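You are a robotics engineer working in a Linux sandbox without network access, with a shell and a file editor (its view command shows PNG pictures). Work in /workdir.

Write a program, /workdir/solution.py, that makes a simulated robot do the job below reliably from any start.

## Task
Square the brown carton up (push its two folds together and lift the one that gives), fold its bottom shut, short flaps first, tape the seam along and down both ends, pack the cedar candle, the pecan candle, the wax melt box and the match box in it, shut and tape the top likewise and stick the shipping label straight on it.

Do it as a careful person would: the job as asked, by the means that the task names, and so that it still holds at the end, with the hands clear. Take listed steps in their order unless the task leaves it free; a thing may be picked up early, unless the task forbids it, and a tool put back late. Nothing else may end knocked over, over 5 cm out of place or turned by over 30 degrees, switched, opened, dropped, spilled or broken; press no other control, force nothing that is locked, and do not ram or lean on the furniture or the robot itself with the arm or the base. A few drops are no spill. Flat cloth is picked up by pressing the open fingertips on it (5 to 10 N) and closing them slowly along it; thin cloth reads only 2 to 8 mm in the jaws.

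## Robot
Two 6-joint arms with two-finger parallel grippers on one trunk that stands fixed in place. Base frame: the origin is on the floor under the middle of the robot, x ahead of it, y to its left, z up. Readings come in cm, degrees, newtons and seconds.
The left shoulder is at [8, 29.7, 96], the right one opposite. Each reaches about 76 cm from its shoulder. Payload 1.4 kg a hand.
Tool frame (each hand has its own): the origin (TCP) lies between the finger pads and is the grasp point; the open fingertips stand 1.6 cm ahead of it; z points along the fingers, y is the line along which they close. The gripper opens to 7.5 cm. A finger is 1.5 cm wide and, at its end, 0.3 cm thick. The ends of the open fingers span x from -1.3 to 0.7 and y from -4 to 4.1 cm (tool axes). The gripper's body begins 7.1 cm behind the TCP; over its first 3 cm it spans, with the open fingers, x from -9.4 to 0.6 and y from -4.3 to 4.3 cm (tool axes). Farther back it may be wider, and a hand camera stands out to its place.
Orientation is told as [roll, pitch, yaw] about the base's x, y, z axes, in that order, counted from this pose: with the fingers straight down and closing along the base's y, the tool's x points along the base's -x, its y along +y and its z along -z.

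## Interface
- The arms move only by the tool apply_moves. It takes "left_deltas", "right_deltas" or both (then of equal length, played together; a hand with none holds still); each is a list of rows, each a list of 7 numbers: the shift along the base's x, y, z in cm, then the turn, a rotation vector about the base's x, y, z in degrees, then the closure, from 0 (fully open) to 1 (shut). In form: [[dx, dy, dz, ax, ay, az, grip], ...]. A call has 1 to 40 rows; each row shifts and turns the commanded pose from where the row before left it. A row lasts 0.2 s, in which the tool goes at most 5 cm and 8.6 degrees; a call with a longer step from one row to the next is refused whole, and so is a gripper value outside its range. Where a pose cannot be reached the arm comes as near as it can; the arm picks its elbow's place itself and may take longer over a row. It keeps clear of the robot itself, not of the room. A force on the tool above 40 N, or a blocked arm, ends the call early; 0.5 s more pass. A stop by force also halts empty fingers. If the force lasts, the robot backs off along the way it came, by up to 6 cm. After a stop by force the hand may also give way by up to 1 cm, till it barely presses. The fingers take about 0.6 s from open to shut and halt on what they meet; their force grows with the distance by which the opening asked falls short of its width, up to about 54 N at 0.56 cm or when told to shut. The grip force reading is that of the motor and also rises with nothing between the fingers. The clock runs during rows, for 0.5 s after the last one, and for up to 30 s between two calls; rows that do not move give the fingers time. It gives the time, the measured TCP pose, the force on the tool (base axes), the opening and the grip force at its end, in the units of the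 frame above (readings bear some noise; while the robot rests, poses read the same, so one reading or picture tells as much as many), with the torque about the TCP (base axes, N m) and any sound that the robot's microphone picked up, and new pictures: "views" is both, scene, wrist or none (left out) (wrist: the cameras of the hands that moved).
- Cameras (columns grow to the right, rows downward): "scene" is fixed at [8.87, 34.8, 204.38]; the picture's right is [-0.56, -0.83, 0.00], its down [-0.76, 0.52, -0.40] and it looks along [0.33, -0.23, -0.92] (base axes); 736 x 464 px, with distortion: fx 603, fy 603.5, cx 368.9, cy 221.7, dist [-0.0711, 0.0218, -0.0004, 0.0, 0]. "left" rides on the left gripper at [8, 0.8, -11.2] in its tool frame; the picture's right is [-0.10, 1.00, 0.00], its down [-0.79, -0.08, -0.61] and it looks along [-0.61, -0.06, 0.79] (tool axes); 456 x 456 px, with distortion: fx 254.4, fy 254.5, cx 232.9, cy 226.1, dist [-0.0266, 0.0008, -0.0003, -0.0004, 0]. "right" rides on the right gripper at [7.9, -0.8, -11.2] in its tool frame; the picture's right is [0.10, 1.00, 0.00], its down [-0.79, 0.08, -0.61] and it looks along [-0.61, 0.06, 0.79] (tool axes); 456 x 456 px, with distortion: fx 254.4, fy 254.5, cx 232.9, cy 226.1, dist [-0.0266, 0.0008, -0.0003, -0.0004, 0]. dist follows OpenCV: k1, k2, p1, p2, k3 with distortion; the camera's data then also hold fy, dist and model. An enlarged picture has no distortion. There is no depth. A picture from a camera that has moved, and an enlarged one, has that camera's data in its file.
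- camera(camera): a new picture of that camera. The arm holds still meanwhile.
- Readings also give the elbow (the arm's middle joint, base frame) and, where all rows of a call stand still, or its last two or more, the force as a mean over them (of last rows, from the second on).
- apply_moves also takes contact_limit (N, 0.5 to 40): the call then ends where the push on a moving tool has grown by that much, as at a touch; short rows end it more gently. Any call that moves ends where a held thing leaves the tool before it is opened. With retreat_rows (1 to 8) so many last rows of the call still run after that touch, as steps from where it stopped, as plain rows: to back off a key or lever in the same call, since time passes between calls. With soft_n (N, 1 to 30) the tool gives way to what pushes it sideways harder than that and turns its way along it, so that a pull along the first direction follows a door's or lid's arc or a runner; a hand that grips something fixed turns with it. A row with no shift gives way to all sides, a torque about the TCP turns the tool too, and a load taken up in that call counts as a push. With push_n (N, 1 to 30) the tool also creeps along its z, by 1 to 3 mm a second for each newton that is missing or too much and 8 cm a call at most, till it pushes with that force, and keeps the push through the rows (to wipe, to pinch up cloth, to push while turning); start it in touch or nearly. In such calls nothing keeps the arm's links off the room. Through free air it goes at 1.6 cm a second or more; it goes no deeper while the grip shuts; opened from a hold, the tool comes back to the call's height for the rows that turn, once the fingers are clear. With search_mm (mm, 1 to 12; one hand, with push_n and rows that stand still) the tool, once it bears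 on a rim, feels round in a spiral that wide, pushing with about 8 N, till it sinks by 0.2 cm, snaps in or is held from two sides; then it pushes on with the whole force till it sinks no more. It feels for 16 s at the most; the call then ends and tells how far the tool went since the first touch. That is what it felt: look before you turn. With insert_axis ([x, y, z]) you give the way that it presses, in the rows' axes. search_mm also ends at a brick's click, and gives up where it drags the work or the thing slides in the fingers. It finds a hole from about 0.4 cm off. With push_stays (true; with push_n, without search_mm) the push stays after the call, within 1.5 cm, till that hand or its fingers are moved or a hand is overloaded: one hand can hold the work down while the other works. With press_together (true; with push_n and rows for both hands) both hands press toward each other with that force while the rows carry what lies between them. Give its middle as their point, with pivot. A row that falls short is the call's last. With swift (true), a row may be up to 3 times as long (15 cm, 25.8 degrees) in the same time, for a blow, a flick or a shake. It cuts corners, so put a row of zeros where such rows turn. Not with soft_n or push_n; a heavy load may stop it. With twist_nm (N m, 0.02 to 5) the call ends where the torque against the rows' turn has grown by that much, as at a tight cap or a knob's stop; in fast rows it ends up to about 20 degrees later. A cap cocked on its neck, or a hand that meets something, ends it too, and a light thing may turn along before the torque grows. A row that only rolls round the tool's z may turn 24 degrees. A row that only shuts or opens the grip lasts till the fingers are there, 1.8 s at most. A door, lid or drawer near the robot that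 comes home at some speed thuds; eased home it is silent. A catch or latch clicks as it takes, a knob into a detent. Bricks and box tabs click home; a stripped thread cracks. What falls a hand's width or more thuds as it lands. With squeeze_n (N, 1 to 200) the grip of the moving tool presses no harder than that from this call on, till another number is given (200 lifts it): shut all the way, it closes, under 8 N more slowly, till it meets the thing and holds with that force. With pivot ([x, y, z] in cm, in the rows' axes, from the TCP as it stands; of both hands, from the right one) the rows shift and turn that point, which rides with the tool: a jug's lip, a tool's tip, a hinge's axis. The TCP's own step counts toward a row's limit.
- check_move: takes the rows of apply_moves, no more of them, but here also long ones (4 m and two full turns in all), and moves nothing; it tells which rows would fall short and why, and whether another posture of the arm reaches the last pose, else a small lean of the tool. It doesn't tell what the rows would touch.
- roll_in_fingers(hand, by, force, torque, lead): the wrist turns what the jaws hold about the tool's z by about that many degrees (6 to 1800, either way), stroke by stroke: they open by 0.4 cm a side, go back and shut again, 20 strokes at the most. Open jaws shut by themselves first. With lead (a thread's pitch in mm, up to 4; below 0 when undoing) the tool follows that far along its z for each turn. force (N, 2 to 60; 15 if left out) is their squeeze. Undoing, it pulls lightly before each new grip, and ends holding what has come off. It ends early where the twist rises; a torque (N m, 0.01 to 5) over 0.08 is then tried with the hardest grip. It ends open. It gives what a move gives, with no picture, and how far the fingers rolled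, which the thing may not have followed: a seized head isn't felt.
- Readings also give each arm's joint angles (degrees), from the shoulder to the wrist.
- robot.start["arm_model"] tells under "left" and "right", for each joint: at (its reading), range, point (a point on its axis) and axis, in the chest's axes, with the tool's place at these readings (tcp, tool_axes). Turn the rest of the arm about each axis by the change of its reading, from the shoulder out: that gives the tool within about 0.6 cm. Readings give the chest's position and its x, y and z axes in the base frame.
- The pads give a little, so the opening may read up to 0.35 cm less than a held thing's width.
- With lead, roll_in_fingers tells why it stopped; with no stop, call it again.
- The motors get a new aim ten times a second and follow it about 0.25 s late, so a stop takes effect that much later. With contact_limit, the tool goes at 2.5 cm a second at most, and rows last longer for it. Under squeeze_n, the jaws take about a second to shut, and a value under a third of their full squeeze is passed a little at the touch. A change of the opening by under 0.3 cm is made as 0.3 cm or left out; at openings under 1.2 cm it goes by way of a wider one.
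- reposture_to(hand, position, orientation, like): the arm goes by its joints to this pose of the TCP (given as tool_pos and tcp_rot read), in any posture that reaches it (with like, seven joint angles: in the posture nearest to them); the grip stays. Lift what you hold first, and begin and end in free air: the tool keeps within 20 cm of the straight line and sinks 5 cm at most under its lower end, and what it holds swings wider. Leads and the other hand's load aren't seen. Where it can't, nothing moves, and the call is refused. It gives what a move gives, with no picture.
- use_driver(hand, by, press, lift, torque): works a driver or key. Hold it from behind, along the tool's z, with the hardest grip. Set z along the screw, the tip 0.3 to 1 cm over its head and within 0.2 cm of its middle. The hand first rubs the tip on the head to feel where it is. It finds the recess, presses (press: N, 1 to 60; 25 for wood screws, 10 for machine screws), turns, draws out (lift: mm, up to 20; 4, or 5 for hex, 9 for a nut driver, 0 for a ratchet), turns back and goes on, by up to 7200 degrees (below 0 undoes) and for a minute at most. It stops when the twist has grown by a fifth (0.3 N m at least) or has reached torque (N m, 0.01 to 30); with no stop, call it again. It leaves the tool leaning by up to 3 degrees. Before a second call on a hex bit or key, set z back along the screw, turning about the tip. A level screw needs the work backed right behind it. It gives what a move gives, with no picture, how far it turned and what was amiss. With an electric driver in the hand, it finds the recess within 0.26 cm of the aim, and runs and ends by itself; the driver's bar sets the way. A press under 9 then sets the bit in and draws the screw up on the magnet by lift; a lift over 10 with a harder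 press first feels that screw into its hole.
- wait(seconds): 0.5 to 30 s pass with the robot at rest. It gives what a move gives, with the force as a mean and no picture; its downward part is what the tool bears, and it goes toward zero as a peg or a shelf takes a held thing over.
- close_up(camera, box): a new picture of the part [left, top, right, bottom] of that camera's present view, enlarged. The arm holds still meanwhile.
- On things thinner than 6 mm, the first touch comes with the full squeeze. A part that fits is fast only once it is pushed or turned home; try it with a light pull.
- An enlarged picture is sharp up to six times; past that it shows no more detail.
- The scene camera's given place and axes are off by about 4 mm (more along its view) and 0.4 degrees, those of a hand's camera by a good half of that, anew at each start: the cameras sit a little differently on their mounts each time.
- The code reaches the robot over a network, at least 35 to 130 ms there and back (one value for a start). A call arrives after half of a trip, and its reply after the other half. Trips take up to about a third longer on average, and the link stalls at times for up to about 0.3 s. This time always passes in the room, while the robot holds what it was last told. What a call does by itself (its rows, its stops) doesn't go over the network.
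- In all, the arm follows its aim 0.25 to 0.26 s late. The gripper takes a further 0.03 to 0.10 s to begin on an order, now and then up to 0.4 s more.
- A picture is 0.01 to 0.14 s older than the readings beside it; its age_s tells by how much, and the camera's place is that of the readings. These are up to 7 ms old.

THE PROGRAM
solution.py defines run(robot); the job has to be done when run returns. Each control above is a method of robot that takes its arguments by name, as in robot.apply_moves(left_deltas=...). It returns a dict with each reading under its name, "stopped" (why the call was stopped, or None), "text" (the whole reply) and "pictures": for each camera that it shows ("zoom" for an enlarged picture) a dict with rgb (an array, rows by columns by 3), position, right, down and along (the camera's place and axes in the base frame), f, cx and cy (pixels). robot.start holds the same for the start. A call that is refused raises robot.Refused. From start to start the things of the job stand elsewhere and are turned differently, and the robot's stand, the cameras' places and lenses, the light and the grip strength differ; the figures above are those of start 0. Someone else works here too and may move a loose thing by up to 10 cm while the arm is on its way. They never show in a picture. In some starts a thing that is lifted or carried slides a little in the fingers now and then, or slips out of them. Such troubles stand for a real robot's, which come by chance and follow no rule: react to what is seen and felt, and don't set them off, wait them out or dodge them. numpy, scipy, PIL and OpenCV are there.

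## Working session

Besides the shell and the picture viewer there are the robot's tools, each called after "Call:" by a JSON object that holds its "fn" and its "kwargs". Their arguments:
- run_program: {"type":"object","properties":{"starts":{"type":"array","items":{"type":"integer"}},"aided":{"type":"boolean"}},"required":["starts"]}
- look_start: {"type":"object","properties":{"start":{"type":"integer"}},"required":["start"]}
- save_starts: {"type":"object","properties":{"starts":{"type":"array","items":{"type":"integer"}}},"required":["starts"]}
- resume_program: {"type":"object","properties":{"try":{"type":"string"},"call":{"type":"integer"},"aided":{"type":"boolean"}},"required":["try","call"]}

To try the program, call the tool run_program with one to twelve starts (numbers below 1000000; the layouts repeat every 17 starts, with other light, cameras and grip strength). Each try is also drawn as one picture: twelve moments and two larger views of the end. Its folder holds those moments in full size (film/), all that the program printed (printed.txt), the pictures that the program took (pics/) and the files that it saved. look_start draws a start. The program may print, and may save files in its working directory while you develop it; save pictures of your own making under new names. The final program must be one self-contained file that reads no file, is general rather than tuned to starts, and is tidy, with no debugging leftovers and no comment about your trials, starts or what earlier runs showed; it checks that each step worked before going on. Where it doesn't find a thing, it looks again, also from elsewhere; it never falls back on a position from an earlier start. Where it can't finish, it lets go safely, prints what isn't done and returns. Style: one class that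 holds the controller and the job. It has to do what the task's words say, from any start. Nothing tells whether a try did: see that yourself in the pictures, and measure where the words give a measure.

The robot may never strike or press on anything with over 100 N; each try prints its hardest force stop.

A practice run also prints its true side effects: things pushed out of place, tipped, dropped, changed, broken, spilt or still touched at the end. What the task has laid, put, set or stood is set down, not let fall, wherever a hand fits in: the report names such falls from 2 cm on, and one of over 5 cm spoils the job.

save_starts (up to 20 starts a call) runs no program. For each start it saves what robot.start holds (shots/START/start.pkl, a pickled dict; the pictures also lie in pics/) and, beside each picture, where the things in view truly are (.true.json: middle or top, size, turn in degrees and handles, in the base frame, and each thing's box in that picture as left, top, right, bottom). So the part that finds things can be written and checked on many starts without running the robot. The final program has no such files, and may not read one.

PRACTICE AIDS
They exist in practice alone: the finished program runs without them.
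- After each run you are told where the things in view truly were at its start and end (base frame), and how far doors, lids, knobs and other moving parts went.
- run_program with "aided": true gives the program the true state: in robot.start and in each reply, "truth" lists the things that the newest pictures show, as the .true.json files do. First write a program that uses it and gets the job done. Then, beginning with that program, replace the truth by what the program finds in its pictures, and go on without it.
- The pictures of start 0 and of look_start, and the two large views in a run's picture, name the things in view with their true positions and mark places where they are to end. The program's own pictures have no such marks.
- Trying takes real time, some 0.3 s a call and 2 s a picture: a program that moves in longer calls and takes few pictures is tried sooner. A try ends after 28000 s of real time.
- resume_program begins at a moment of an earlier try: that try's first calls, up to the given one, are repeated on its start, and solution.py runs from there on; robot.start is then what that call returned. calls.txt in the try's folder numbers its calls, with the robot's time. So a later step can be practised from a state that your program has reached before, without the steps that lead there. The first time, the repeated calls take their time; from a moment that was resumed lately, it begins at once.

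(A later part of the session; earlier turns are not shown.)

```bash
cd /workdir; cat src/p3_open.py src/p4_turn.py src/p5_fold.py
```

```text
    # ---- squaring the carton up

    def best(self, options, score, what):
        """The option with the highest score, which is its room in cm."""
        room, choice = max(((score(option), k) for k, option in enumerate(options)))
        self.log_(what, options[choice], room)
        if room < -1.5:
            raise RuntimeError(f'no room to {what}')
        return options[choice]

    def fold_pose(self, hand, flat, angle, along, outward, lean=None, standoff=0.):
        """The pose of a shut hand with the edge of its fingertips in the crease of its fold, the short walls at this angle."""
        if hand == 'left':
            point = (along, LENGTH / 2 + standoff + np.interp(angle, [0, 60], [.3, .7]), np.interp(angle, [80, 95], [0, .5]))
            usual = -np.clip(angle - 66, 32, 50)
        else:
            point, usual = (along, -LENGTH / 2 - WIDTH * cos(angle) - standoff - .3, WIDTH * sin(angle)), 15
        return tip_pose(apply(flat, point), leaning(heading(flat[:, 0]), outward, usual if lean is None else lean))

    def opening_place(self, flat):
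        """Where the carton has room to be bent over, near where it lies."""
        def room(frame):
            clear = min(self.clear_of(plate_points(carton_plates(lying(frame, a), angle=a))) for a in (70, OVERBEND))
            hands = [self.room(hand, [self.fold_pose(hand, frame, angle, 0, 26 - 4 * SIDE[hand]) for angle in (90, 125)], 0,
                               ('arm', 'table', 'carton')) for hand in SIDE]
            return min(2.5, clear, *hands) - .03 * np.linalg.norm(frame[:2, 3] - (middle, 0))
        middle = np.clip(44, self.edge + 11, self.bench[0] + 3)
        frames = [pose((middle + x, self.bench[1] + y, TABLE), rot(Z, yaw)) for x in (-3, 0, 3)
                  for y in (-5, -2, 1, 4) for yaw in (0, heading(flat[:, 0]) / 2)]
        return self.best(frames, room, 'open the carton')

    def fold_stances(self, flat):
        """Where along the folds the hands have room to meet them, and how far each of them leans outward and sideways."""
        def stances(along):
            def room(hand, stance):
                entry = self.fold_pose(hand, flat, 0, along, *stance, ENTRY_GAP)
                awkward = np.abs(vec(*stance) - (10, FOLD_LEANS[hand][0])).sum()
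                return min(1.2, self.room(hand, [shifted(entry, 6 * Z), entry], 0, ('arm', 'table', 'carton'))) - .015 * awkward
            return {hand: max((room(hand, stance), stance) for stance in itertools.product((0, 10, 20, 30), FOLD_LEANS[hand]))
                    for hand in SIDE}

        along = self.best((-3, 0, 3), lambda along: min(stances(along).values())[0] - .05 * abs(along), 'reach the folds')
        self.log_('stances', [s[1] for s in stances(along).values()], [s[0] for s in stances(along).values()])
        return along, {hand: stance[1] for hand, stance in stances(along).items()}

    def meet_folds(self):
        """Feels for the table beside each fold, raises the right fingertips to their crease, and pushes the carton against them."""
        at = lambda hand, standoff=ENTRY_GAP: self.fold_pose(hand, flat, 0, along, *stances[hand], standoff)
        if self.angle < 5:
            self.place_carton(lying(lying_frame(self.carton, self.angle), FLAT), angle=FLAT)
        for _ in self.till_still(hands=SIDE, bent=.2):
            flat = lying_frame(self.carton, self.angle)
            along, stances = self.fold_stances(flat)
            for hand in SIDE:
                self.travel(hand, shifted(at(hand), 7 * Z), gap=0)
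        flat = lying_frame(self.carton, self.angle)
        across = flat[:3, 1]
        self.follow({hand: [shifted(at(hand), 3 * Z)] for hand in SIDE}, step=1.5)
        places = {hand: shifted(at(hand), self.lag(hand) * (1, 1, 0)) for hand in SIDE}
        self.follow({hand: [shifted(M, 3 * Z), shifted(M, -1.2 * Z)] for hand, M in places.items()}, step=.45, hold=2)
        floor = {hand: self.tip(hand)[2] - TABLE for hand in SIDE}
        crease = TABLE + floor['right'] + CARD + WIDTH * sin(self.angle) - .1 - .6 * sin(max(stances['right'][1], 0))
        self.move('right', shifted(places['right'], (floor['right'] + .3) * Z), step=.5)
        for _ in range(8):
            missing = crease - self.tip('right')[2]
            if abs(missing) < .08:
                break
            self.move('right', shifted(self.aim['right'], .7 * missing * Z), step=.3)
        self.note_('raised', list(floor.values()), missing * 10)
        shift = (self.tip('right') - apply(at('right', 0), FINGERTIP)) @ across - WIDTH * (1 - cos(self.angle))
        flat = shifted(flat, shift * across)
        stand = shifted(at('left', 0), floor['left'] * Z)
        self.move('left', loaded('left', stand, -2 * across - 2 * Z), loaded('left', stand, -7 * across - 3 * Z), step=.5, hold=2)
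        self.note_('met', shift, self.span())
        return flat, along, floor, stances

    def span(self):
        return np.linalg.norm(self.tip('left') - self.tip('right'))

    def raise_walls(self):
        """Pushes the folds together, lifts the right one, and takes the walls past upright."""
        flat, along, floor, stances = self.meet_folds()
        goal = self.opening_place(flat)

        def pushing(angle, push, slid=0., lift=0., drag=0., leant=1.):
            frame = blend(flat, goal, slid)
            outward = {'left': np.interp(slid, [0, 1], [stances['left'][0], 22]),
                       'right': np.interp(angle, [15, 75], [stances['right'][0], 30])}
            left, right = (shifted(blend(self.fold_pose(hand, frame, angle, along, *stances[hand]),
                                         self.fold_pose(hand, frame, angle, along, outward[hand]), leant), floor[hand] * Z) for hand in SIDE)
            right = shifted(right, lift * Z)
            force = push * unit(apply(left, FINGERTIP) - apply(right, FINGERTIP))
            extra = drag * unit(goal[:3, 3] - flat[:3, 3]) - np.interp(angle, [75, 90], [6, 0]) * Z
            return loaded('left', left, extra - force * (1, 1, 0)), loaded('right', right, force)

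        def run(*states, step=1., hold=1):
            return self.follow(dict(zip(SIDE, zip(*states))), step=step, turn=3, hold=hold)

        def opens():
            run(pushing(FLAT, 7, lift=.6, leant=0), pushing(FLAT, 7, lift=3, leant=.3), pushing(FLAT, 8, lift=5), step=.6)
            for push, lift in ((14, 5), (19, 3.5), (23, 2.5)):
                self.note_(push, self.span(), self.tip('right')[2] - TABLE)
                if not (self.gripped(35, 1.6) and run(pushing(FLAT, push, lift=lift), step=.6, hold=2) and self.gripped(34, 3)):
                    break
                run(pushing(30, 14), pushing(45, 10), step=.7)
                self.log_('45', push, [self.span(), self.tip('right')[2] - TABLE])
                if self.gripped(32, 2.1) and self.tip('right')[2] > TABLE + 7:
                    return True
            return False

        if (self.gripped(LENGTH + WIDTH + .3, 1.2) and opens()
                and run(pushing(60, 7.5), pushing(75, 6), pushing(95, 5)) and self.gripped(24.5, 3)
                and run(pushing(95, 5, .05, drag=2), pushing(95, 5, 1, drag=2)) and self.gripped(24, 3.5)):
            run(pushing(110, 5, 1), pushing(124, 5, 1), hold=3)
            self.note_(124, self.span())
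            run(pushing(110, 2, 1), pushing(95, 1, 1), pushing(80, 0, 1), step=1.5)
            self.place_carton(lying(goal, 80), angle=80)
        elif self.span() > 33:
            run(pushing(FLAT, 5, lift=4, leant=.3), pushing(FLAT, 3, lift=1, leant=0))
        else:
            self.follow({hand: [self.measured(hand)] for hand in SIDE}, step=1)
        aside = flat[:3, 1] * (.7 if self.span() > 33 else 3.5)
        self.follow({hand: [shifted(self.aim[hand], SIDE[hand] * aside * far + rise * Z) for far, rise in ((1, .7), (1.6, 7))] for hand in SIDE})

    def see_lying(self):
        """Finds the carton lying on its front wall, at whatever angle its walls stand."""
        flat, found = lying_frame(self.carton, self.angle), []
        for angle in (self.angle, FLAT, 30, 60, 85):
            self.place_carton(lying(flat, angle), angle=angle)
            found.append((self.look_at_carton(doubt=12 if found else 4, bent=8), self.carton, self.angle))
            if found[0][0] > GOOD_FIT + .1:
                return
            for hand in SIDE:
                self.park(hand, flat[:3, 3])
        _, K, angle = max(found, key=lambda sight: sight[0])
        self.place_carton(K, angle=angle)

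    def gripped(self, span, slack):
        """Whether the two hands' fingertips are so far apart."""
        return abs(self.span() - span) < slack

    def bend_over(self, farthest):
        """Presses on top of the lying carton and takes it over to the farthest angle."""
        angle, flat = self.angle, lying_frame(self.carton, self.angle)
        way, across = np.sign(farthest - angle), flat[:3, 1]

        def on_top(at, press, push=0., lift=0.):
            point = apply(flat, (0, 4 - LENGTH / 2 - WIDTH * cos(at), WIDTH * sin(at) + 2 * CARD + lift))
            return loaded('right', tip_pose(point, leaning(heading(flat[:, 0]), 22, 0)), way * push * across - press * Z)

        self.travel('right', on_top(angle, 0, lift=4), gap=2)
        self.move('right', on_top(angle, 4, 1), step=1)
        self.move('right', *(on_top(at, np.interp(past, [-15, 0, 30, 60], [6, 9, 8, 6]), np.interp(past, [-15, 10, 40], [2.5, 3, 0]))
                             for at in np.linspace(angle, farthest, 8)[1:] for past in [way * (at - 90)]), step=1, hold=3)
        self.note_('bent')
        self.move('right', *(on_top(90 + part * (farthest - 90), 3 * part) for part in (.75, .5, .25, .1)),
                  on_top(90, 0, lift=4), step=1)
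        self.place_carton(lying(flat, 88), angle=88)

    def square_up(self):
        """Opens the flat carton, and bends it so far over that it springs back square."""
        if self.angle < 50:
            self.raise_walls()
            self.see_lying()
        if self.angle < 50:
            raise RuntimeError('the carton does not open')
        farthest = 124
        for _ in range(4):
            if abs(self.angle - 90) < 2.5:
                return
            farthest = min(farthest + 1.5 * (90 - self.angle), 155) if self.angle < 90 else 72 - 1.5 * (self.angle - 90)
            self.bend_over(farthest)
            self.look_at_carton(doubt=3, bent=6)
        if abs(self.angle - 90) > 6:
            raise RuntimeError('the carton does not stay square')

    # ---- turning the carton

    def pinch_pose(self, hand, K, hold, lean, swing, standoff=0.):
        """The pose of a shut hand that meets a wall with one corner of its fingertips, on the x axis of the hold."""
        side, axle = SIDE[hand], K @ hold
        R = rot(Z, heading(axle[:, 0]) - 90) @ rot(Y, -swing) @ rot(X, -side * lean) @ DOWN @ rot(Z, -side * PINCH_ROLL)
        return tip_pose(apply(axle, side * (pinch_span(hold) / 2 + standoff) * X), R)

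    def pinch_path(self, hand, way, hold, style):
        """The hand's poses along the carton's way. Style: its lean off the wall, its swing at first and at last."""
        lean, first, last = style
        return [self.pinch_pose(hand, K, hold, lean, swing) for K, swing in zip(way, np.linspace(first, last, len(way)))]

    def pinch_style(self, hand, way, hold):
        """The most room that the hand has along the carton's way, and the style that gives it."""
        styles = np.array([(lean, first, first + more) for lean in (32, 40, 50) for first in range(-45, 76, 15) for more in (-30, 0, 30)])
        ends = lambda style: [self.pinch_pose(hand, K, hold, style[0], swing, 3) for K, swing in zip(way[[0, -1]], style[1:])]
        paths = [[first, *self.pinch_path(hand, way, hold, style), last] for style in styles for first, last in [ends(style)]]
        room = np.minimum(self.rooms(hand, paths, 0, ['carton'], give=5)[0], 2)
        score = room - .01 * np.abs(styles[:, 1] - styles[:, 2]) - np.abs(styles - (40, 15, 15)) @ (.02, .002, .002)
        return room[score.argmax()], styles[score.argmax()]

    def carry(self, goal, holds, lift):
        """Takes the carton between two fingertips, on which it can turn, and sets it down at the goal.

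        Holds: the poses in the carton's frame on whose x axis the fingertips may lie, the best one first.
        """
        corners = plate_corners(carton_plates(np.eye(4), self.folds))
        off = lambda hand, K, end, standoff: self.pinch_pose(hand, K, hold, style[hand][0], style[hand][end], standoff)
        found = lambda hold: {hand: self.pinch_style(hand, carry_path(self.carton, goal, corners, lift, 5), hold) for hand in SIDE}
        for _ in self.till_still():
            hold = holds[self.best(range(len(holds)), lambda k: min(.5, *(room for room, _ in found(holds[k]).values())) - .4 * k,
                                   'hold the carton')]
            style = {hand: best for hand, (_, best) in found(hold).items()}
            self.log_('pinch', list(style.values()), [])
            for hand in SIDE:
                self.travel(hand, off(hand, self.carton, 1, 3), gap=0)
        K = self.carton
        way, axle = carry_path(K, goal, corners, lift), (K @ hold)[:3, 0]
        self.follow({hand: [off(hand, K, 1, 1)] for hand in SIDE}, step=1)
        lags = {hand: self.lag(hand) - axle * (self.lag(hand) @ axle) for hand in SIDE}
        paths = {hand: [loaded(hand, shifted(M, lags[hand]), -SIDE[hand] * PINCH * (at @ hold)[:3, 0])
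                        for at, M in zip(way, self.pinch_path(hand, way, hold, style[hand]))] for hand in SIDE}
        self.follow({hand: [shifted(off(hand, K, 1, 0), lags[hand]), paths[hand][0]] for hand in SIDE}, step=.8, hold=2)
        self.note_('held', self.span())
        if self.gripped(pinch_span(hold), 1.2):
            for part in (slice(1, 4), slice(4, 7), slice(7, 10), slice(10, 12)):
                self.follow({hand: path[part] for hand, path in paths.items()}, step=1, turn=3, hold=1)
                self.note_(part.stop)
            self.follow({hand: [shifted(path[-1], -.4 * Z)] for hand, path in paths.items()}, step=.5, hold=2)
            self.note_('down')
            self.follow({hand: [off(hand, goal, 2, 3.5)] for hand in SIDE}, step=.8)
            self.place_carton(goal)
        else:
            self.follow({hand: [off(hand, K, 1, 3.5)] for hand in SIDE}, step=.8)

    def see_tumbled(self, before):
        """Finds the carton where it was set down, or else between there and where it was, whichever way up."""
        expected, angle, found = self.carton, self.angle, []
        if self.look_at_carton(doubt=4, bent=3) > GOOD_FIT:
            return
        upright = [K @ spun(-90 * quarters(K), 0) for K in (before, expected)]
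        for share, turns in itertools.product((1, 0), range(4)):
            self.place_carton(standing(blend(*upright, share) @ spun(90 * turns, 0), self.folds), angle=angle)
            found.append((self.look_at_carton(doubt=10, bent=3), self.carton, self.angle))
        quality, K, angle = max(found, key=lambda sight: sight[0])
        self.place_carton(K, angle=angle)
        if quality < GOOD_FIT - .1:
            raise RuntimeError('the carton is lost from sight')

    def stand_carton(self, goal, slack=2.5):
        """Brings the carton to this pose: a quarter turn at a time, and then by sliding it."""
        for _ in range(7):
            K, turns = self.carton, (quarters(goal) - quarters(self.carton)) % 4
            if turns == 2:
                halfway = blend(K @ spun(180, 0), goal, .5)
                step = self.best([standing(shifted(halfway, (x, 0, 0)) @ spun(turn, 0), self.folds) for turn in (90, -90)
                                  for x in (-4, -2, 0, 2, 4)], self.carton_room, 'turn the carton over')
            elif turns or np.linalg.norm(apply(K, np.diag((10, 7, 7))) - apply(goal, np.diag((10, 7, 7))), axis=1).max() > slack:
                step = goal
            else:
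                return
            self.carry(step, turning_holds(K, step) if turns else sliding_holds(K), min(turns, 1))
            self.see_tumbled(K)
        raise RuntimeError('the carton does not come to stand in its place')

    def carton_room(self, K, folds=None):
        """How much room the carton has at this pose, from the things round it and from the table's edge."""
        points = plate_points(carton_plates(K, self.folds if folds is None else folds))
        return min(self.clear_of(points), points[:, 0].min() - self.edge + (4 if quarters(K) == 2 else 6))

    # ---- folding the flaps

    def folding_styles(self, flap, angles):
        """For each hand: how much room it has to take this flap through these angles, and in which style."""
        (wall, end), K = flap, self.carton
        half, name = WALLS[wall] / 2 - 2, f'carton {wall} {end}'
        styles = np.array(list(itertools.product(np.linspace(-half, half, 7), range(0, 360, 10), (0, 5, 10), (5, 12, 20), (-20, 0, 20))))
        styles = styles[np.abs(cos(styles[:, 1])) > .45]
        paths = np.stack([palm_pose(K, end, wall, styles, angle) for angle in (angles[0], *angles)], 1)
        paths[:, 0, 2, 3] += 3
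        touched = [carton_plates(K, {flap: angle})[name] for angle in (angles[0], *angles)]
        cost = np.abs(styles - (0, 0, 3, 8, 0)) @ (.04, 0, .03, .02, .01) + .6 * sin(styles[:, 1]) ** 2
        scores = {hand: np.minimum(self.rooms(hand, paths, 0, [name], touched, 6)[0], 1.2) - cost for hand in SIDE}
        return {hand: (score.max(), styles[score.argmax()]) for hand, score in scores.items()}

    def fold(self, flap):
        """Lays the fingers flat on a flap's edge and strokes it over, pressing so that the carton stays in place."""
        wall, end = flap
        angles = np.linspace(self.folds.get(flap, 0), 84, 6)
        palm = lambda angle: palm_pose(self.carton, end, wall, style, angle)
        for _ in self.till_still():
            found = self.folding_styles(flap, angles)
            hand = max(SIDE, key=lambda hand: found[hand][0])
            room, style = found[hand]
            self.log_(f'fold {wall} {hand}', style, [found[hand][0] for hand in SIDE])
            if room < -2:
                raise RuntimeError(f'no room to fold the {wall} flap')
            self.park(OTHER[hand], self.carton[:3, 3])
            self.travel(hand, shifted(palm(angles[0]), 3 * Z), gap=0)
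        inward = (self.carton @ flap_frame(wall, end))[:3, 1]
        self.move(hand, shifted(palm(angles[0]), 1.3 * Z), step=1)
        offset = self.lag(hand) * (.7, .7, 0)
        for angle in angles:
            push = WALLS[wall] / LENGTH * np.interp(angle, [0, 20, 60], [13, 14, 9])
            slant = np.interp(angle, [0, 20, 45, 85], [5, 15, 15, 0])
            at = shifted(palm(angle), offset)
            self.move(hand, loaded(hand, at, push * (inward * sin(slant) - Z * cos(slant)), apply(at, PALM)), step=.6, turn=3)
            self.note_(int(angle), hs=[hand])
        self.move(hand, palm(70), palm(55), shifted(palm(40), 2 * Z), step=1.2)
        self.place_carton(self.carton, {flap: 46})
        self.look_at_carton([flap], doubt=3)

    def crease(self, flap):
        """Pinches a half-folded flap against the inside of its wall, so that it springs back no farther than level."""
        styles = np.array(list(itertools.product(range(-4, 5), range(-35, 36, 7), (-45, -35, -25, -12, 0, 12, 25), (0, 180))))
        for _ in self.till_still():
            paths = [creasing_path(self.carton, flap, style) for style in styles]
            scores = {hand: np.minimum(self.rooms(hand, paths, 4, ('carton left', 'carton right'))[0], 2)
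                      - np.abs(styles) @ (.03, .015, .007, 0) for hand in SIDE}
            hand = max(SIDE, key=lambda hand: scores[hand].max() + .3 * (hand == flap[0]))
            if scores[hand].max() < -2:
                raise RuntimeError(f'no room to crease the {flap[0]} flap')
            above, near, *down, pinched = paths[scores[hand].argmax()]
            self.log_(f'crease {hand}', styles[scores[hand].argmax()], [scores[hand].max() for hand in SIDE])
            self.park(OTHER[hand], self.carton[:3, 3])
            self.travel(hand, above, gap=6)
        self.move(hand, near, step=1.5)
        lag = self.lag(hand)
        self.move(hand, *(loaded(hand, shifted(M, lag), -5 * Z) for M in down[1:]), step=.8)
        self.note_('astride', hs=[hand])
        creased = self.tip(hand)[2] < apply(pinched, FINGERTIP)[2] + 2
        if creased:
            any(self.move(hand, loaded(hand, shifted(pinched, lag), -5 * Z), gap=0, step=.3, hold=5, squeeze_n=25) for _ in range(3))
            self.note_('pinched', hs=[hand])
            creased = .55 < self.gap(hand) < 1.6
        self.move(hand, shifted(down[-1], lag), gap=6, step=.4)
        self.move(hand, *down[-2::-1], above, step=1.5)
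        if creased:
            self.place_carton(self.carton, {flap: 90})
        else:
            self.park(hand, self.carton[:3, 3])
        self.look_at_carton([flap] * (not creased), doubt=3)

    def fold_shut(self, end):
        """Stands the carton with this end up, and folds that end's flaps in, the short ones first."""
        place, flaps = self.work_place(end), [(wall, end) for wall in (*SIDE, *LONG_WALLS)]
        tries = dict.fromkeys(flaps, 0)
        enough = lambda flap: 35 if flap[0] in LONG_WALLS else np.interp(tries[flap], [2, 4], [80, 68])
        while flap := next((flap for flap in flaps if self.folds.get(flap, 0) <= enough(flap)), None):
            if tries[flap] == 5:
                raise RuntimeError(f'the {flap[0]} flap does not stay folded')
            self.stand_carton(place, 6 if flap[0] != 'left' and tries[flap] < 2 else 2.5 + min(tries[flap], 1))
            tries[flap] += 1
            (self.fold if self.folds.get(flap, 0) <= 35 else self.crease)(flap)
            if flap[0] in LONG_WALLS and self.folds[flap] <= enough(flap):
                self.clear_hands()
                for short in flaps[:2]:
                    self.look_at_carton([short])
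```

```bash
cd /workdir; cat src/p6_gun.py; cat src/dev.py; cat dev/full.py; cat dev/b.sh; ls dev
```

```text
    # ---- handling the tape gun

    def place_gun(self, H):
        self.gun = H
        self.world['gun head'] = (H @ pose((8.5, 1.7, 0)), vec(9.3, 6.3, GUN_HEIGHT))
        self.world['gun handle'] = (H @ pose((-6.5, 0, 0)), vec(6.5, 1.3, 1.5))

    def hold_gun(self, grip):
        """Notes that the left hand has this pose in the gun's frame."""
        self.held, self.grip = 'tape gun', grip
        self.weight['left'] = (GUN_WEIGHT, apply(inverse(grip), GUN_CENTRE))
        self.load['left'] = moved_balls(inverse(grip), GUN_BALLS)

    def see_grip(self):
        """Sees how the gun sits in the fingers."""
        M, grip = self.measured('left'), self.grip
        H, quality = self.fit_gun([self.picture('left')], lambda p: M @ nudge(p, np.zeros(3)) @ inverse(grip), (.6, .1, .4, 1, 10, 1))
        self.log_('grip', rotvec((inverse(grip) @ inverse(H) @ M)[:3, :3]), quality * 10)
        if quality > .5:
            self.hold_gun(inverse(H) @ M)

    def find_gun(self):
        """Looks for the gun where the hand lost it, where it lay, and all over the bench."""
        self.park('left', self.gun[:3, 3])
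        if not self.see_gun(self.picture('scene')):
            places = [place for place in (self.lost_at, self.gun[:3, 3], self.bench + 50 * Y, self.bench + 20 * Y) if place is not None]
            self.seek('left', self.see_gun, places, 'tape gun', 42)

    def take_gun(self, grip):
        before = self.gun
        self.travel('left', backed(before @ grip, 12), gap=4.5)
        if not self.see_gun(self.picture('left')):
            self.find_gun()
            self.travel('left', backed(self.gun @ grip, 12), gap=4.5)
        if steps_between(before, self.gun, 3, 15) > 1:
            raise RuntimeError('the tape gun has been moved')
        at = self.gun @ grip
        self.gun_home = self.gun if self.gun_home is None else self.gun_home
        self.move('left', backed(at, 4), step=1.5)
        self.move('left', shifted(at, self.lag('left')), step=1.5)
        self.move('left', gap=0, hold=3, squeeze_n=200)
        if not self.holds('left', HANDLE_WIDTH):
            self.move('left', backed(at, 9), gap=5.5, step=1)
            raise RuntimeError('the tape gun is not in the hand')
        del self.world['gun head'], self.world['gun handle']
        self.hold_gun(grip)
        self.move('left', shifted(at, 7 * Z), step=1.2)

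    def fetch_gun(self, grip, other):
        """Takes the gun with this grip; where it lies wrong for that, first lays it right with the other one."""
        if 'gun head' not in self.world:
            self.find_gun()
        if self.gun_room(self.gun, grip) < min(0, self.gun_room(self.gun, other)):
            rest = self.gun_rest()
            self.take_gun(other)
            self.lay_gun(rest)
        self.take_gun(grip)

    def lay_gun(self, H):
        self.travel('left', shifted(H @ self.grip, 7 * Z))
        self.see_grip()
        at = H @ self.grip
        self.move('left', shifted(at, 2 * Z), step=1.5)
        at = shifted(at, self.lag('left') * (1, 1, 0))
        self.move('left', at, step=.7)
        self.let_go()
        self.move('left', at, step=.7)
        self.move('left', gap=4.5, hold=3)
        self.move('left', backed(at, 9))
        self.place_gun(H)

    def gun_room(self, H, grip):
        """How much room the gun has when it lies there, and the hand that takes it with this grip."""
        return min(self.clear_of(moved_balls(H, GUN_BALLS), ('table', 'gun')),
                   self.room('left', [backed(H @ grip, 9), H @ grip, shifted(H @ grip, 7 * Z)], 4.5, ('arm', 'gun', 'table')))

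    def gun_rest(self):
        """A place near the table's edge where the gun lies so that either grip reaches it."""
        room = lambda H: min(2, self.gun_room(H, CARRY_GRIP), self.gun_room(H, WORK_GRIP)) + .02 * (H[0, 3] - self.edge)
        home = self.gun if self.gun_home is None else self.gun_home
        return self.best([pose((self.edge + x, home[1, 3] + aside, TABLE + GUN_HEIGHT), rot(Z, yaw)) for x in (2, 4, 7, 10)
                          for aside in (0, 2, 4, 6, 8) for yaw in (-15, -22, -29, -36, -43)], room, 'lay the gun down')

    # ---- taping

    def roller_pose(self, seam, along, height, lean, forward=0., down=0.):
        """The left hand's command that has the gun's roller at this place by the seam, pushing along it and down."""
        H = gun_on(seam, along, height, lean)
        return loaded('left', H @ self.grip, forward * seam[:3, 0] - down * Z, apply(H, ROLLER))

    def holding(self, seam, astride):
        """The right hand's poses above the flaps and pressing on them, astride the seam or beside it, clear of the gun."""
        if astride:
            styles = [((along, 0), rot(Y, -lean) @ DOWN @ rot(Z, roll)) for along in (-5, -6.5) for lean in (30, 20, 40) for roll in (0, 180)]
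        else:
            styles = [((along, -5.5), rot(Z, off) @ rot(Y, -lean) @ DOWN @ rot(Z, roll)) for along in (-3, -5, -7)
                      for lean in (40, 50, 58) for off in (30, 45, 60) for roll in (45, 90)]
        paths = np.array([[seam @ tip_pose(vec(*place, height), R) for height in (7.5 if astride else 3, 0)] for place, R in styles])
        room, balls = self.rooms('right', paths, 3 * astride, ['carton'], give=8)
        guns = [gun_on(seam, *point[:3]) @ WORK_GRIP for point in (ONTO_THE_TOP if astride else UP_THE_WALL) + DOWN_THE_WALL]
        for q in solve_joints('left', densified(guns, 4, 30))[0]:
            bare = arm_gap(balls[:, 1, -len(LINK_GUARD):], arm_balls('left', q, hand_balls('left', 2)))
            room = np.minimum(room, np.minimum(bare - 5.5, arm_gap(balls[:, 1], self.balls('left', q))))
        self.log_('hold', np.minimum(room, 2).argmax(), room.max())
        if room.max() < 0:
            raise RuntimeError('no room to hold the flaps down')
        return paths[np.minimum(room, 2).argmax()]

    def hold_flaps(self, end, astride):
        """Presses the long flaps shut with the right hand, and the carton onto the table."""
        for _ in self.till_still():
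            above, down = self.holding(seam_frame(self.carton, end), astride)
            self.travel('right', above, gap=7.5 * astride)
        above, down = self.holding(seam_frame(self.carton, end), astride)
        self.move('right', above, step=1)
        down = shifted(down, self.lag('right') * (.7, .7, 0))
        for height, gap, push in ((3, 7.5, 5), (1.5, 5, 14), (0, 3, 18)) if astride else ((0, 0, 4), (0, 0, 18)):
            self.move('right', loaded('right', shifted(down, height * Z), -push * Z), gap=gap, step=.6)
        self.place_carton(self.carton, {(wall, end): 90 for wall in LONG_WALLS})

    def taping_room(self, K, end):
        """How much room the left arm and the gun have on their way round the seam."""
        gun = np.vstack([hand_balls('left', HANDLE_WIDTH), moved_balls(inverse(WORK_GRIP), GUN_BALLS)])
        way = np.array([gun_on(seam_frame(K, end), *point[:3]) @ WORK_GRIP for point in UP_THE_WALL + DOWN_THE_WALL + CUT])
        q, margin = self.joints('left', way, 5)
        balls = arm_balls('left', q, gun)
        return min(margin.min() / 5, *(box_gap(balls, box).min() for name, box in self.world.items() if not name.startswith(('carton', 'gun'))))

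    def work_place(self, end):
        """Where the carton stands, with this end up, so that the hands can fold and tape it."""
        folds = {(wall, -1): 90 * (end > 0) for wall in WALLS}

        def room(K):
            pinching = [self.rooms(hand, [[self.pinch_pose(hand, K, pose(2 * end * Z), 32, swing, 2)] for swing in (0, 20, 40, 55)], 0,
                                   ('table', 'carton'), give=5)[0].max() for hand in SIDE]
            return (min(3, self.carton_room(K, folds), self.taping_room(K, end), *pinching)
                    - .04 * np.linalg.norm(K[:2, 3] - (45, 0)) - .06 * heading(K[:, 0]) + 2)
        return self.best([standing(pose((x, y, 0), rot(Z, yaw) @ np.diag([1., end, end])), folds) for x in range(39, 52, 2)
                          for y in range(-10, 11, 3) for yaw in (36, 41, 46)], room, 'work on the carton')

    def roller_at(self, seam):
        return apply(inverse(seam) @ self.measured('left') @ inverse(self.grip), ROLLER)

    def roll(self, seam, way):
        """Rolls on from the first point of the way, leading the soft arm by what it trails and easing off where it sticks."""
        places = np.array([(along, 0, height) for along, height, *_ in way])
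        push = unit(vec(way[0][3], 0, -way[0][4]))
        seam = seam @ pose(.7 * push * np.clip((self.roller_at(seam) - places[0]) @ push, -1.5, 1.5))
        lead, aside = .6, 0.
        for point, place, onward in zip(way[1:], places[1:], unit(np.diff(places, axis=0))):
            for share in (1, 1, .5, 0, -.7):
                at = self.roller_pose(seam @ pose(lead * onward + aside * Y), *point[:3], *share * vec(*point[3:]))
                self.move('left', at, step=.6, turn=3, hold=0)
                off = place - self.roller_at(seam)
                lead, aside = np.clip(lead + .7 * off @ onward, .3, 3), np.clip(aside + .5 * off[1], -1.5, 1.5)
                if off @ onward < .5:
                    break
            self.log_('', [], [share, off[1]]) if share < 1 or abs(off[1]) > 1 else None

    def lay_strip(self, end, whole):
        """Rolls a strip of tape to the far end of the seam and down the wall, from the near wall or from the middle; cuts it."""
        away, near, touch, *way = (UP_THE_WALL if whole else ONTO_THE_TOP) + DOWN_THE_WALL
        self.hold_flaps(end, not whole)
        self.look_at_carton()
        if self.taping_room(self.carton, end) < -1:
            raise RuntimeError('the carton has moved out of the gun\'s reach')
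        seam = seam_frame(self.carton, end)
        self.travel('left', self.roller_pose(seam, *away))
        self.see_grip()
        self.move('left', self.roller_pose(seam, *near), step=1)
        self.rep('near', seam)
        self.move('left', self.roller_pose(seam, *touch), self.roller_pose(seam, *way[0]), step=.5, hold=3)
        self.rep('touch', seam)
        self.roll(seam, way)
        for point in CUT:
            self.move('left', self.roller_pose(seam, *point), step=.5, turn=3, hold=0)
            self.rep(fm(point[:3], 0), seam)
        self.move('right', self.measured('right'), shifted(self.measured('right'), 3 * Z), step=.7)
        self.note_('let go', hs=['right'])

    def tape_lies(self, end, whole):
        """Whether pictures show tape along the far half of the seam, or along all of it and down the near wall."""
        self.park('right', self.carton[:3, 3])
        self.carton_moved()
        seam = seam_frame(self.carton, end)
        share = tape_share(self.picture('scene', box_corners(seam, (14, 10, 1))), seam, np.arange(-10 if whole else 5, 10, .5))
        self.log_('tape', [], share)
        if not whole or share < .8:
            return share > .8
        wall = seam @ pose((-LENGTH / 2 - CARD, 0, 0)) @ spun(-90, 1)
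        poses = np.concatenate([self.lookouts('right', wall[:3, 3], distance, .3)[0] for distance in (22, 25, 28, 31)])
        self.travel('right', poses[np.argmin(poses[:, :3, :3] @ SIGHT @ wall[:3, 2])])
        share = tape_share(self.picture('right'), wall, np.arange(-3.5, -.9, .5))
        self.log_('wall', [], share)
        return share > .8

    def tape_shut(self, end):
        """Tacks the long flaps down with a short strip, and lays one along the whole seam and down both walls."""
        for whole in (False, False, True, True):
            if (end, whole) in self.strips:
                continue
            if whole and (end, False) not in self.strips:
                break
            if not self.held:
                self.stand_carton(self.work_place(end))
                self.park('right', self.carton[:3, 3])
                self.fetch_gun(WORK_GRIP, CARRY_GRIP)
            self.lay_strip(end, whole)
            if self.tape_lies(end, whole):
                self.strips.add((end, whole))
        if (end, True) not in self.strips:
            raise RuntimeError('the tape does not lie on the seam')
        if self.held:
            self.lay_gun(self.gun)

    def put_gun_back(self):
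        if self.gun_home is not None and ('gun head' not in self.world or steps_between(self.gun, self.gun_home, 2.5, 12) > 1):
            self.fetch_gun(*sorted((WORK_GRIP, CARRY_GRIP), key=lambda grip: -self.gun_room(self.gun_home, grip)))
            self.lay_gun(self.gun_home)
        self.clear_hands()

# ================= development only =================
import pickle,time
np.set_printoptions(precision=2, suppress=True, linewidth=200)
KPTS={'brown carton':('centre',(0,-7.42,0)),'brown carton back wall':('centre',(0,7.42,0)),'brown carton left wall':('centre',(10.68,0,0)),'brown carton right wall':('centre',(-10.68,0,0))}
for _e,_s in (('top',1),('bottom',-1)):
    for _n,_p in (('front',(0,-7.42,5.1)),('back',(0,7.42,5.1)),('left',(10.68,0,4.7)),('right',(-10.68,0,4.7))): KPTS[f'brown carton {_n} {_e} flap']=('pivot',(_p[0],_p[1],_s*_p[2]))
OFF={0:(0,0),1:(-10,-5),2:(5,-5),3:(5,5),4:(0,5),5:(5,-5),6:(-5,0),7:(-5,0),8:(-10,-5),9:(-10,0),10:(0,-5),11:(-5,-5),12:(-5,5),13:(-5,5),14:(-10,-5),15:(0,-5),16:(0,10)}
def rpy(r,p,y): return Rotation.from_euler('xyz',[r,p,y],degrees=True).as_matrix()@DOWN
def fm(v,n=1): return '['+' '.join(f'{round(float(x),n)+0.:.{n}f}' if n else str(int(round(x))) for x in np.ravel(v))+']'
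def blank(p): return {**p,'rgb':np.zeros_like(p['rgb'])}
class Dev(Packer):
    pics=False; verbose=True
    def __init__(s,robot):
        s.T={}; s.now={}; s.n=0; s.dry=type(robot).__name__=='Dry'; s.log=[]; s.marks={}; s.robot=robot
        if 'STATE' in globals():
            import base64,zlib; s.__dict__.update(pickle.loads(zlib.decompress(base64.b85decode(STATE))))
        else: s.note(robot.start); super().__init__(robot)
        if s.dry: robot.ctl=s
        s.__dict__.setdefault('upto',0); s.__dict__.setdefault('label_hold',None); s.__dict__.setdefault('unsure',set()); s.brief=[]; s.t0=time.time(); s.stop=99; s.troubles=0
    def skip_(s,k): return k<s.upto or k>=s.stop
    def done_(s,k):
        s.upto=k+1; s.mark(f's{k+1}'); s.brief.append(f"s{k+1}={s.n}/{s.reply['t']:.0f}")
        if k==1 and s.T and not s.dry: s.report_survey()
        s.dump()
    def trouble_(s,e):
        import traceback; s.troubles+=1; s.brief.append(f'[#{s.n} {type(e).__name__[:3]} {e}]')
        print(); print(''.join(traceback.format_tb(e.__traceback__)[-5:]) if type(e) is not RuntimeError else '>'.join(f.name for f in traceback.extract_tb(e.__traceback__)))
        s.mark(f'e{s.troubles}')
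        if s.troubles>=s.patience: raise KeyboardInterrupt
    patience=4
    def dump(s):
        if not s.dry: pickle.dump(s.log,open('replies.pkl','wb')); pickle.dump(s.marks,open('marks.pkl','wb'))
    def mark(s,name):
        st={k:v for k,v in s.__dict__.items() if k not in('robot','log','marks','dry','overviews','pics','verbose','patience','note_')}
        st['reply']={k:v for k,v in s.reply.items() if k not in('pictures','text')}
        st['scene']=blank(s.scene); st['lenses']={h:blank(p) for h,p in s.lenses.items()}
        s.marks[name]=pickle.dumps(st); print(f'\n@{name}={s.n} t{s.reply["t"]:.0f}',end=' ')
    def note(s,r):
        if r.get('truth'): s.now={t['name']:t for t in r['truth']}; s.T.update(s.now)
    def call(s,name,**a):
        try: r=super().call(name,**a)
        except s.robot.Refused as e: print('REFUSED',name,e); s.n+=1; raise
        s.n+=1; s.note(r); s.log.append({'n':s.n,'call':name,**{k:v for k,v in r.items() if k not in('pictures','text')}})
        short=[(k[:5],r[k]) for k in r if 'out of reach' in k]
        if r.get('stopped') or short: print(f'  #{s.n} STOP',(r.get('stopped') or '')[8:85],short or '')
        for k in r:
            if k=='heard' or 'leant' in k: print(f'  #{s.n} NOTE',k,str(r[k])[:60]); s.brief+=[f"#{s.n}:{k[:16] if k!='heard' else str(r[k])[:12]}"]*(not any(w in str(r[k]) for w in('rip','snap')))
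        if r.get('stopped') or short: s.brief.append(f"#{s.n}:"+str(r.get('stopped') or short[0][1]).split(': ')[1][4:34])
        return r
    def placed(s,camera,picture):
        p=super().placed(camera,picture)
        if s.log and not s.dry and picture['rgb'].any() and picture is not s.scene and picture['rgb'] is not s.lenses.get(camera,s.scene)['rgb']:
            s.log[-1]['pic']={**p,'rgb':cv2.imencode('.jpg',p['rgb'],[1,96,cv2.IMWRITE_JPEG_SAMPLING_FACTOR,cv2.IMWRITE_JPEG_SAMPLING_FACTOR_444])[1]}
            s.log[-1]['st']=dict(cam=camera,K=s.carton,folds=dict(s.folds),angle=s.angle,M={h:s.measured(h) for h in SIDE},grip=getattr(s,'grip',None))
        return p
    def ang(s,n): return s.now.get('brown carton '+n,{}).get('now')
    def lw(s): return s.ang('left wall') or s.ang('right wall') or (180-s.ang('back wall') if s.ang('back wall') else 90)
    def K(s):
        th=s.lw(); a=[];b=[]
        for t in s.now.values():
            if t['name'] in KPTS: k,p=KPTS[t['name']]; a.append((p[0]-p[1]*cos(th),p[1]*sin(th),p[2])); b.append(t[k])
        a=np.array(a,float);b=np.array(b,float)
        if len(a)<3 or np.linalg.svd(a-a.mean(0))[1][1]<3: return None
        R=Rotation.align_vectors(b-b.mean(0),a-a.mean(0))[0].as_matrix()
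        return pose(b.mean(0)-R@a.mean(0),R)
    def state(s):
        o=sorted(''.join(w[0] for w in n.split()[2:4])+f"{t['now']:.0f}" for n,t in s.now.items() if 'flap' in n and abs(t['now'])>2.5)
        K=s.K()
        if K is not None: o.append(f"w{s.lw():.0f} K{fm(K[:3,3])} x{heading(K[:3,0]):.0f}"+(f" tilt{fm(K[2,:3],2)}" if np.abs(K[2,:3]).max()<.9995 else ''))
        return ' '.join(o)
    def seen_(s,q,n):
        K=s.K(); e=''
        if K is not None: e=f'err{fm(s.carton[:3,3]-K[:3,3])}{wrap(heading(s.carton[:,0])-heading(K[:,0])):.0f},{s.angle-s.lw():.0f}'
        if s.verbose: print(f'#{s.n} saw q{q:.2f}/{n}',' '.join(f'{w[0]}{"tb"[e_<0]}{a:.0f}' for (w,e_),a in s.folds.items() if 3<a and a not in(90,92)),e,'|',s.changed())
    def say(s,tag,hs=tuple(SIDE),extra=''):
        o=f'#{s.n} {tag}'
        for h in hs: o+=f" |{h[0]} {fm(s.tip(h))} F{fm(s.force(h),0)}"+(f' g{s.gap(h):.1f}' if s.gap(h)>.05 else '')
        print(o,extra)
    def snap(s,tag,p=None,half=20,hs=tuple(SIDE)):
        p=s.carton[:3,3] if p is None else p
        pic=s.picture('scene',box_corners(pose(p),vec(half,half,half/2))*1.); s.say(tag,hs,s.changed()); return pic
    def note_(s,tag,*extra,hs=tuple(SIDE),p=None,half=15):
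        if s.pics and not s.dry: s.snap(f'{tag}'+''.join(' '+fm(e) for e in extra),p,half,hs)
    def log_(s,what,o,room):
        o=np.array(o,float)
        if s.verbose: print(f'<{what}:',(fm(o[:3,3])+f'{heading(o[:,0]):.0f}') if o.shape==(4,4) else fm(o,0),fm(room)[1:-1]+'>',end=' ')
    tight=[]
    def tight_(s,r,st): s.tight=s.tight[-40:]+[(r,st)]
    def changed(s):
        now=s.state(); was=getattr(s,'was',''); s.was=now
        import re; sp=lambda t: re.findall(r'[^ \[]+(?:\[[^\]]*\])?',t)
        return ' '.join(w for w in sp(now) if w not in sp(was))
    def tapes(s): return ' '.join(str({k:v for k,v in t.items() if k not in('box',)}) for n,t in s.now.items() if 'tape' in n and 'gun' not in n)
    def rep(s,tag,S):
        if s.dry or not s.pics: return
        s.picture('scene',box_corners(pose(S[:3,3]),vec(20,20,8))); L=inverse(S)@s.measured('left')@inverse(s.grip)
        K=s.K(); o=''
        if K is not None:
            e=np.sign(K[2,2]); d=s.shift if hasattr(s,'shift') else vec(.6,.55,0)
            H=gun_true(s,shifted(s.measured('left')@inverse(s.grip),-d)); T=inverse(seam_frame(K,e))@H
            o=f"true{fm(apply(T,ROLLER))} l{np.degrees(np.arctan2(T[0,0],-T[2,0])):.0f} s{np.degrees(np.arcsin(T[2,2])):.0f} y{np.degrees(np.arcsin(T[0,2])):.0f}"
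        print(f'#{s.n}',tag,fm(apply(L,ROLLER)),o,'F',fm(S[:3,:3].T@s.force('left'),0),s.changed())
    def irep(s,name,grip,M=None):
        if s.dry or not s.pics: return
        s.picture('left'); t=s.now.get(name); me=s.measured('left')@inverse(grip)
        print(f'#{s.n}',name[:3],'at',fm(apply(inverse(s.carton),me[:3,3])),'err',t and fm(me[:3,3]-t['centre']),t and t.get('tilt'),'lag',fm(s.lag('left')),'F',fm(s.force('left'),0),f"g{s.gap('left')}",s.changed())
    def inside(s,seen=()):
        K=s.K(); tr=lambda n: f"={fm(apply(inverse(K),s.now[n]['centre']))}t{s.now[n].get('tilt',0):.0f}" if K is not None and n in s.now else ''
        print(f'#{s.n}',*[f"{n[:3]}{'?'*(n not in seen)}{fm(M[:2,3])}{heading(M[:,0]):.0f}"+tr(n) for n,M in s.packed.items()])
    def gunH(s):
        g=s.T['red tape gun']; R=rot(Z,g['yaw']); return pose(vec(*g['centre'])+R@vec(-2.4,-1.7,0),R)
    def report_survey(s):
        T=s.T; o=[f"edge {s.edge} board {fm(s.world['board'][0][:2,3]-(9.2,0))} {s.world['board'][1][1]:.0f} bench {fm(s.bench[:2],0)}"]
        if 'red tape gun' in T: H=s.gunH(); o.append(f"gun{fm(s.gun[:2,3]-H[:2,3])}{heading(s.gun[:,0])-heading(H[:,0]):.0f}")
        for n,M in [*s.items.items(),('shipping label',s.label)]:
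            if n in T: o.append(n[:3]+fm(M[:2,3]-T[n]['centre'][:2])+('' if 'candle' in n else f"{wrap(heading(M[:,0])-T[n]['yaw'],90):.0f}"))
        print(*o,'cloth' in s.world and fm(s.world['cloth'][0][:2,3]-s.world['cloth'][1][:2],0))
def gun_true(c,H0):
    g=c.now.get('red tape gun')
    if c.dry or not g: return H0
    def H(p): return pose(H0[:3,3]+p[:3],Rotation.from_rotvec(p[3:],degrees=True).as_matrix()@H0[:3,:3])
    def res(p):
        M=H(p)
        return np.r_[(apply(M,(2.4,1.7,0))-g['centre'])/.04,(apply(M,(-6.95,0,0))-g['handles'][0])/.04,wrap(heading(M[:,0])-g['yaw'])*np.hypot(*M[:2,0])/.3,(np.degrees(np.arccos(M[2,2]))-g['tilt'])/.3,p[3:]/15]
    return H(least_squares(res,np.zeros(6)).x)
def run(robot):
    import contextlib
    c=(DryDev if type(robot).__name__=='Dry' else Dev)(robot)
    try:
        with (contextlib.redirect_stdout(open('log.txt','w',buffering=1)) if globals().get('QUIET') and not c.dry else contextlib.nullcontext()): experiment(c)
    except KeyboardInterrupt: pass
    finally:
        c.dump(); print(*c.brief,f'real {time.time()-c.t0:.0f}')
class DryDev(Dev):
    def look_at_carton(s,*a,**k): return .6
    def see_items(s,p,names=tuple(ITEMS),r=0): return list(names)
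    def get_bearings(s): pass
    def see_label_held(s): return label_grip(*s.label_hold)
    def see_gun(s,p): return True
    def see_packed(s,n):
        s.packed[n]=pose((BERTHS[n][0],BERTHS[n][1+(n in s.packed)],FLOOR+ITEMS[n][2][2]/2)); return True
    def see_grip(s): pass
    def tape_lies(s,*a): super().tape_lies(*a); return True
    def gripped(s,*a): return True
    def holds(s,*a): return True
    def crease(s,f): super().crease(f); s.place_carton(s.carton,{f:92})
    def bend_over(s,f): super().bend_over(f); s.place_carton(s.carton,angle=90)
    def see_label(s,p): return True
    def survey(s):
        i=s.robot.layout; ox,oy=OFF[i]; T=pickle.load(open(f'/workdir/dev/T{i}.pkl','rb')); s.T.update(T)
        s.world['table']=(pose((80+ox,0,56)),vec(50,120,20)); s.edge=30+ox
        s.world['board']=(pose((64.5+ox+9.2,7+oy,89.1),rot(Y,35)),vec(.3,22,16))
        l=T['shipping label']; s.label=pose(l['centre'],rot(Z,l['yaw']+90)); s.world['feeder']=(s.label@pose((1.4,0,-3.75)),vec(7.2,6,3.75))
        for n in ITEMS: s.items[n]=pose(T[n]['centre'],rot(Z,T[n]['yaw'])); s.world['item '+n]=(s.items[n],ITEMS[n][2]/2)
        s.world['tray']=(pose((*np.mean([M[:2,3] for M in s.items.values()],0),76.6),s.items['wax melt box'][:3,:3]),vec(9.5,8.5,.6))
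        s.world['cloth']=(pose((45+ox,72+oy,79.5)),vec(9,13,3.5))
        s.place_gun(s.gunH() if 'red tape gun' in T else pose((46+ox,48.5+oy,78.9),rot(Z,-3)))
        s.place_carton(lying(pickle.load(open('/workdir/dev/FL.pkl','rb'))[i],FLAT)); s.bench=vec(s.edge+17.3,s.carton[1,3],TABLE)
        for h in SIDE: s.park(h)
QUIET=True
def experiment(c):
    c.do_job()
#!/bin/bash
# b.sh experiment.py [RUN:mark]
cd /workdir; cat src/p[0-8]*.py src/dev.py "$1" > solution.py
if [ -n "$2" ]; then python3 - "$2" >> solution.py <<'PY'
import sys,glob,pickle,zlib,base64
r,m=sys.argv[1].split(':'); d=sorted(glob.glob('/workdir/runs/*'))[-1] if r=='L' else sorted(glob.glob(f'/workdir/runs/{r.replace(".","_start")}*'))[0]
b=pickle.load(open(d+'/marks.pkl','rb'))[m]; print('STATE=',base64.b85encode(zlib.compress(b)))
print('resume',d.split('/')[-1],pickle.loads(b)['n'],file=sys.stderr)
PY
fi
python3 -c "import ast;ast.parse(open('solution.py').read())"
FL.pkl
T0.pkl
T1.pkl
T10.pkl
T11.pkl
T12.pkl
T13.pkl
T14.pkl
T15.pkl
T16.pkl
T2.pkl
T3.pkl
T4.pkl
T5.pkl
T6.pkl
T7.pkl
T8.pkl
T9.pkl
W.pkl
b.sh
board.png
cal.py
cal2.py
cal3.py
cal4.py
cal5.py
cal6.py
cl.py
core.py
d.sh
dall.sh
dev_old.py
dry.py
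e1.py
e10.py
e11.py
e12.py
e13.py
e14.py
e15.py
e16.py
e17.py
e18.py
e19.py
e2.py
e20.py
e21.py
e22.py
e23.py
e24.py
e3.py
e4.py
e5.py
e6.py
e7.py
e8.py
e9.py
ed.py
f1.py
f10.py
f2.py
f3.py
f4.py
f5.py
f6.py
f7.py
f8.py
f9.py
fik.py
full.py
g.py
g1.py
g2.py
g3.py
g4.py
g5.py
g6.py
gun.png
h1.py
lib.py
m0.png
m12.png
m6.png
mkset.py
mont.py
near.py
o.png
o1.png
p3_pin.bak
part.py
pk.py
pk2.py
pk3.py
pk4.py
pk5.py
replay.py
rl.py
s2.py
s3.py
s4.py
s5.py
set.pkl
show.py
srch.py
t.py
tf.py
tools.py
tr.py
w1.py
```

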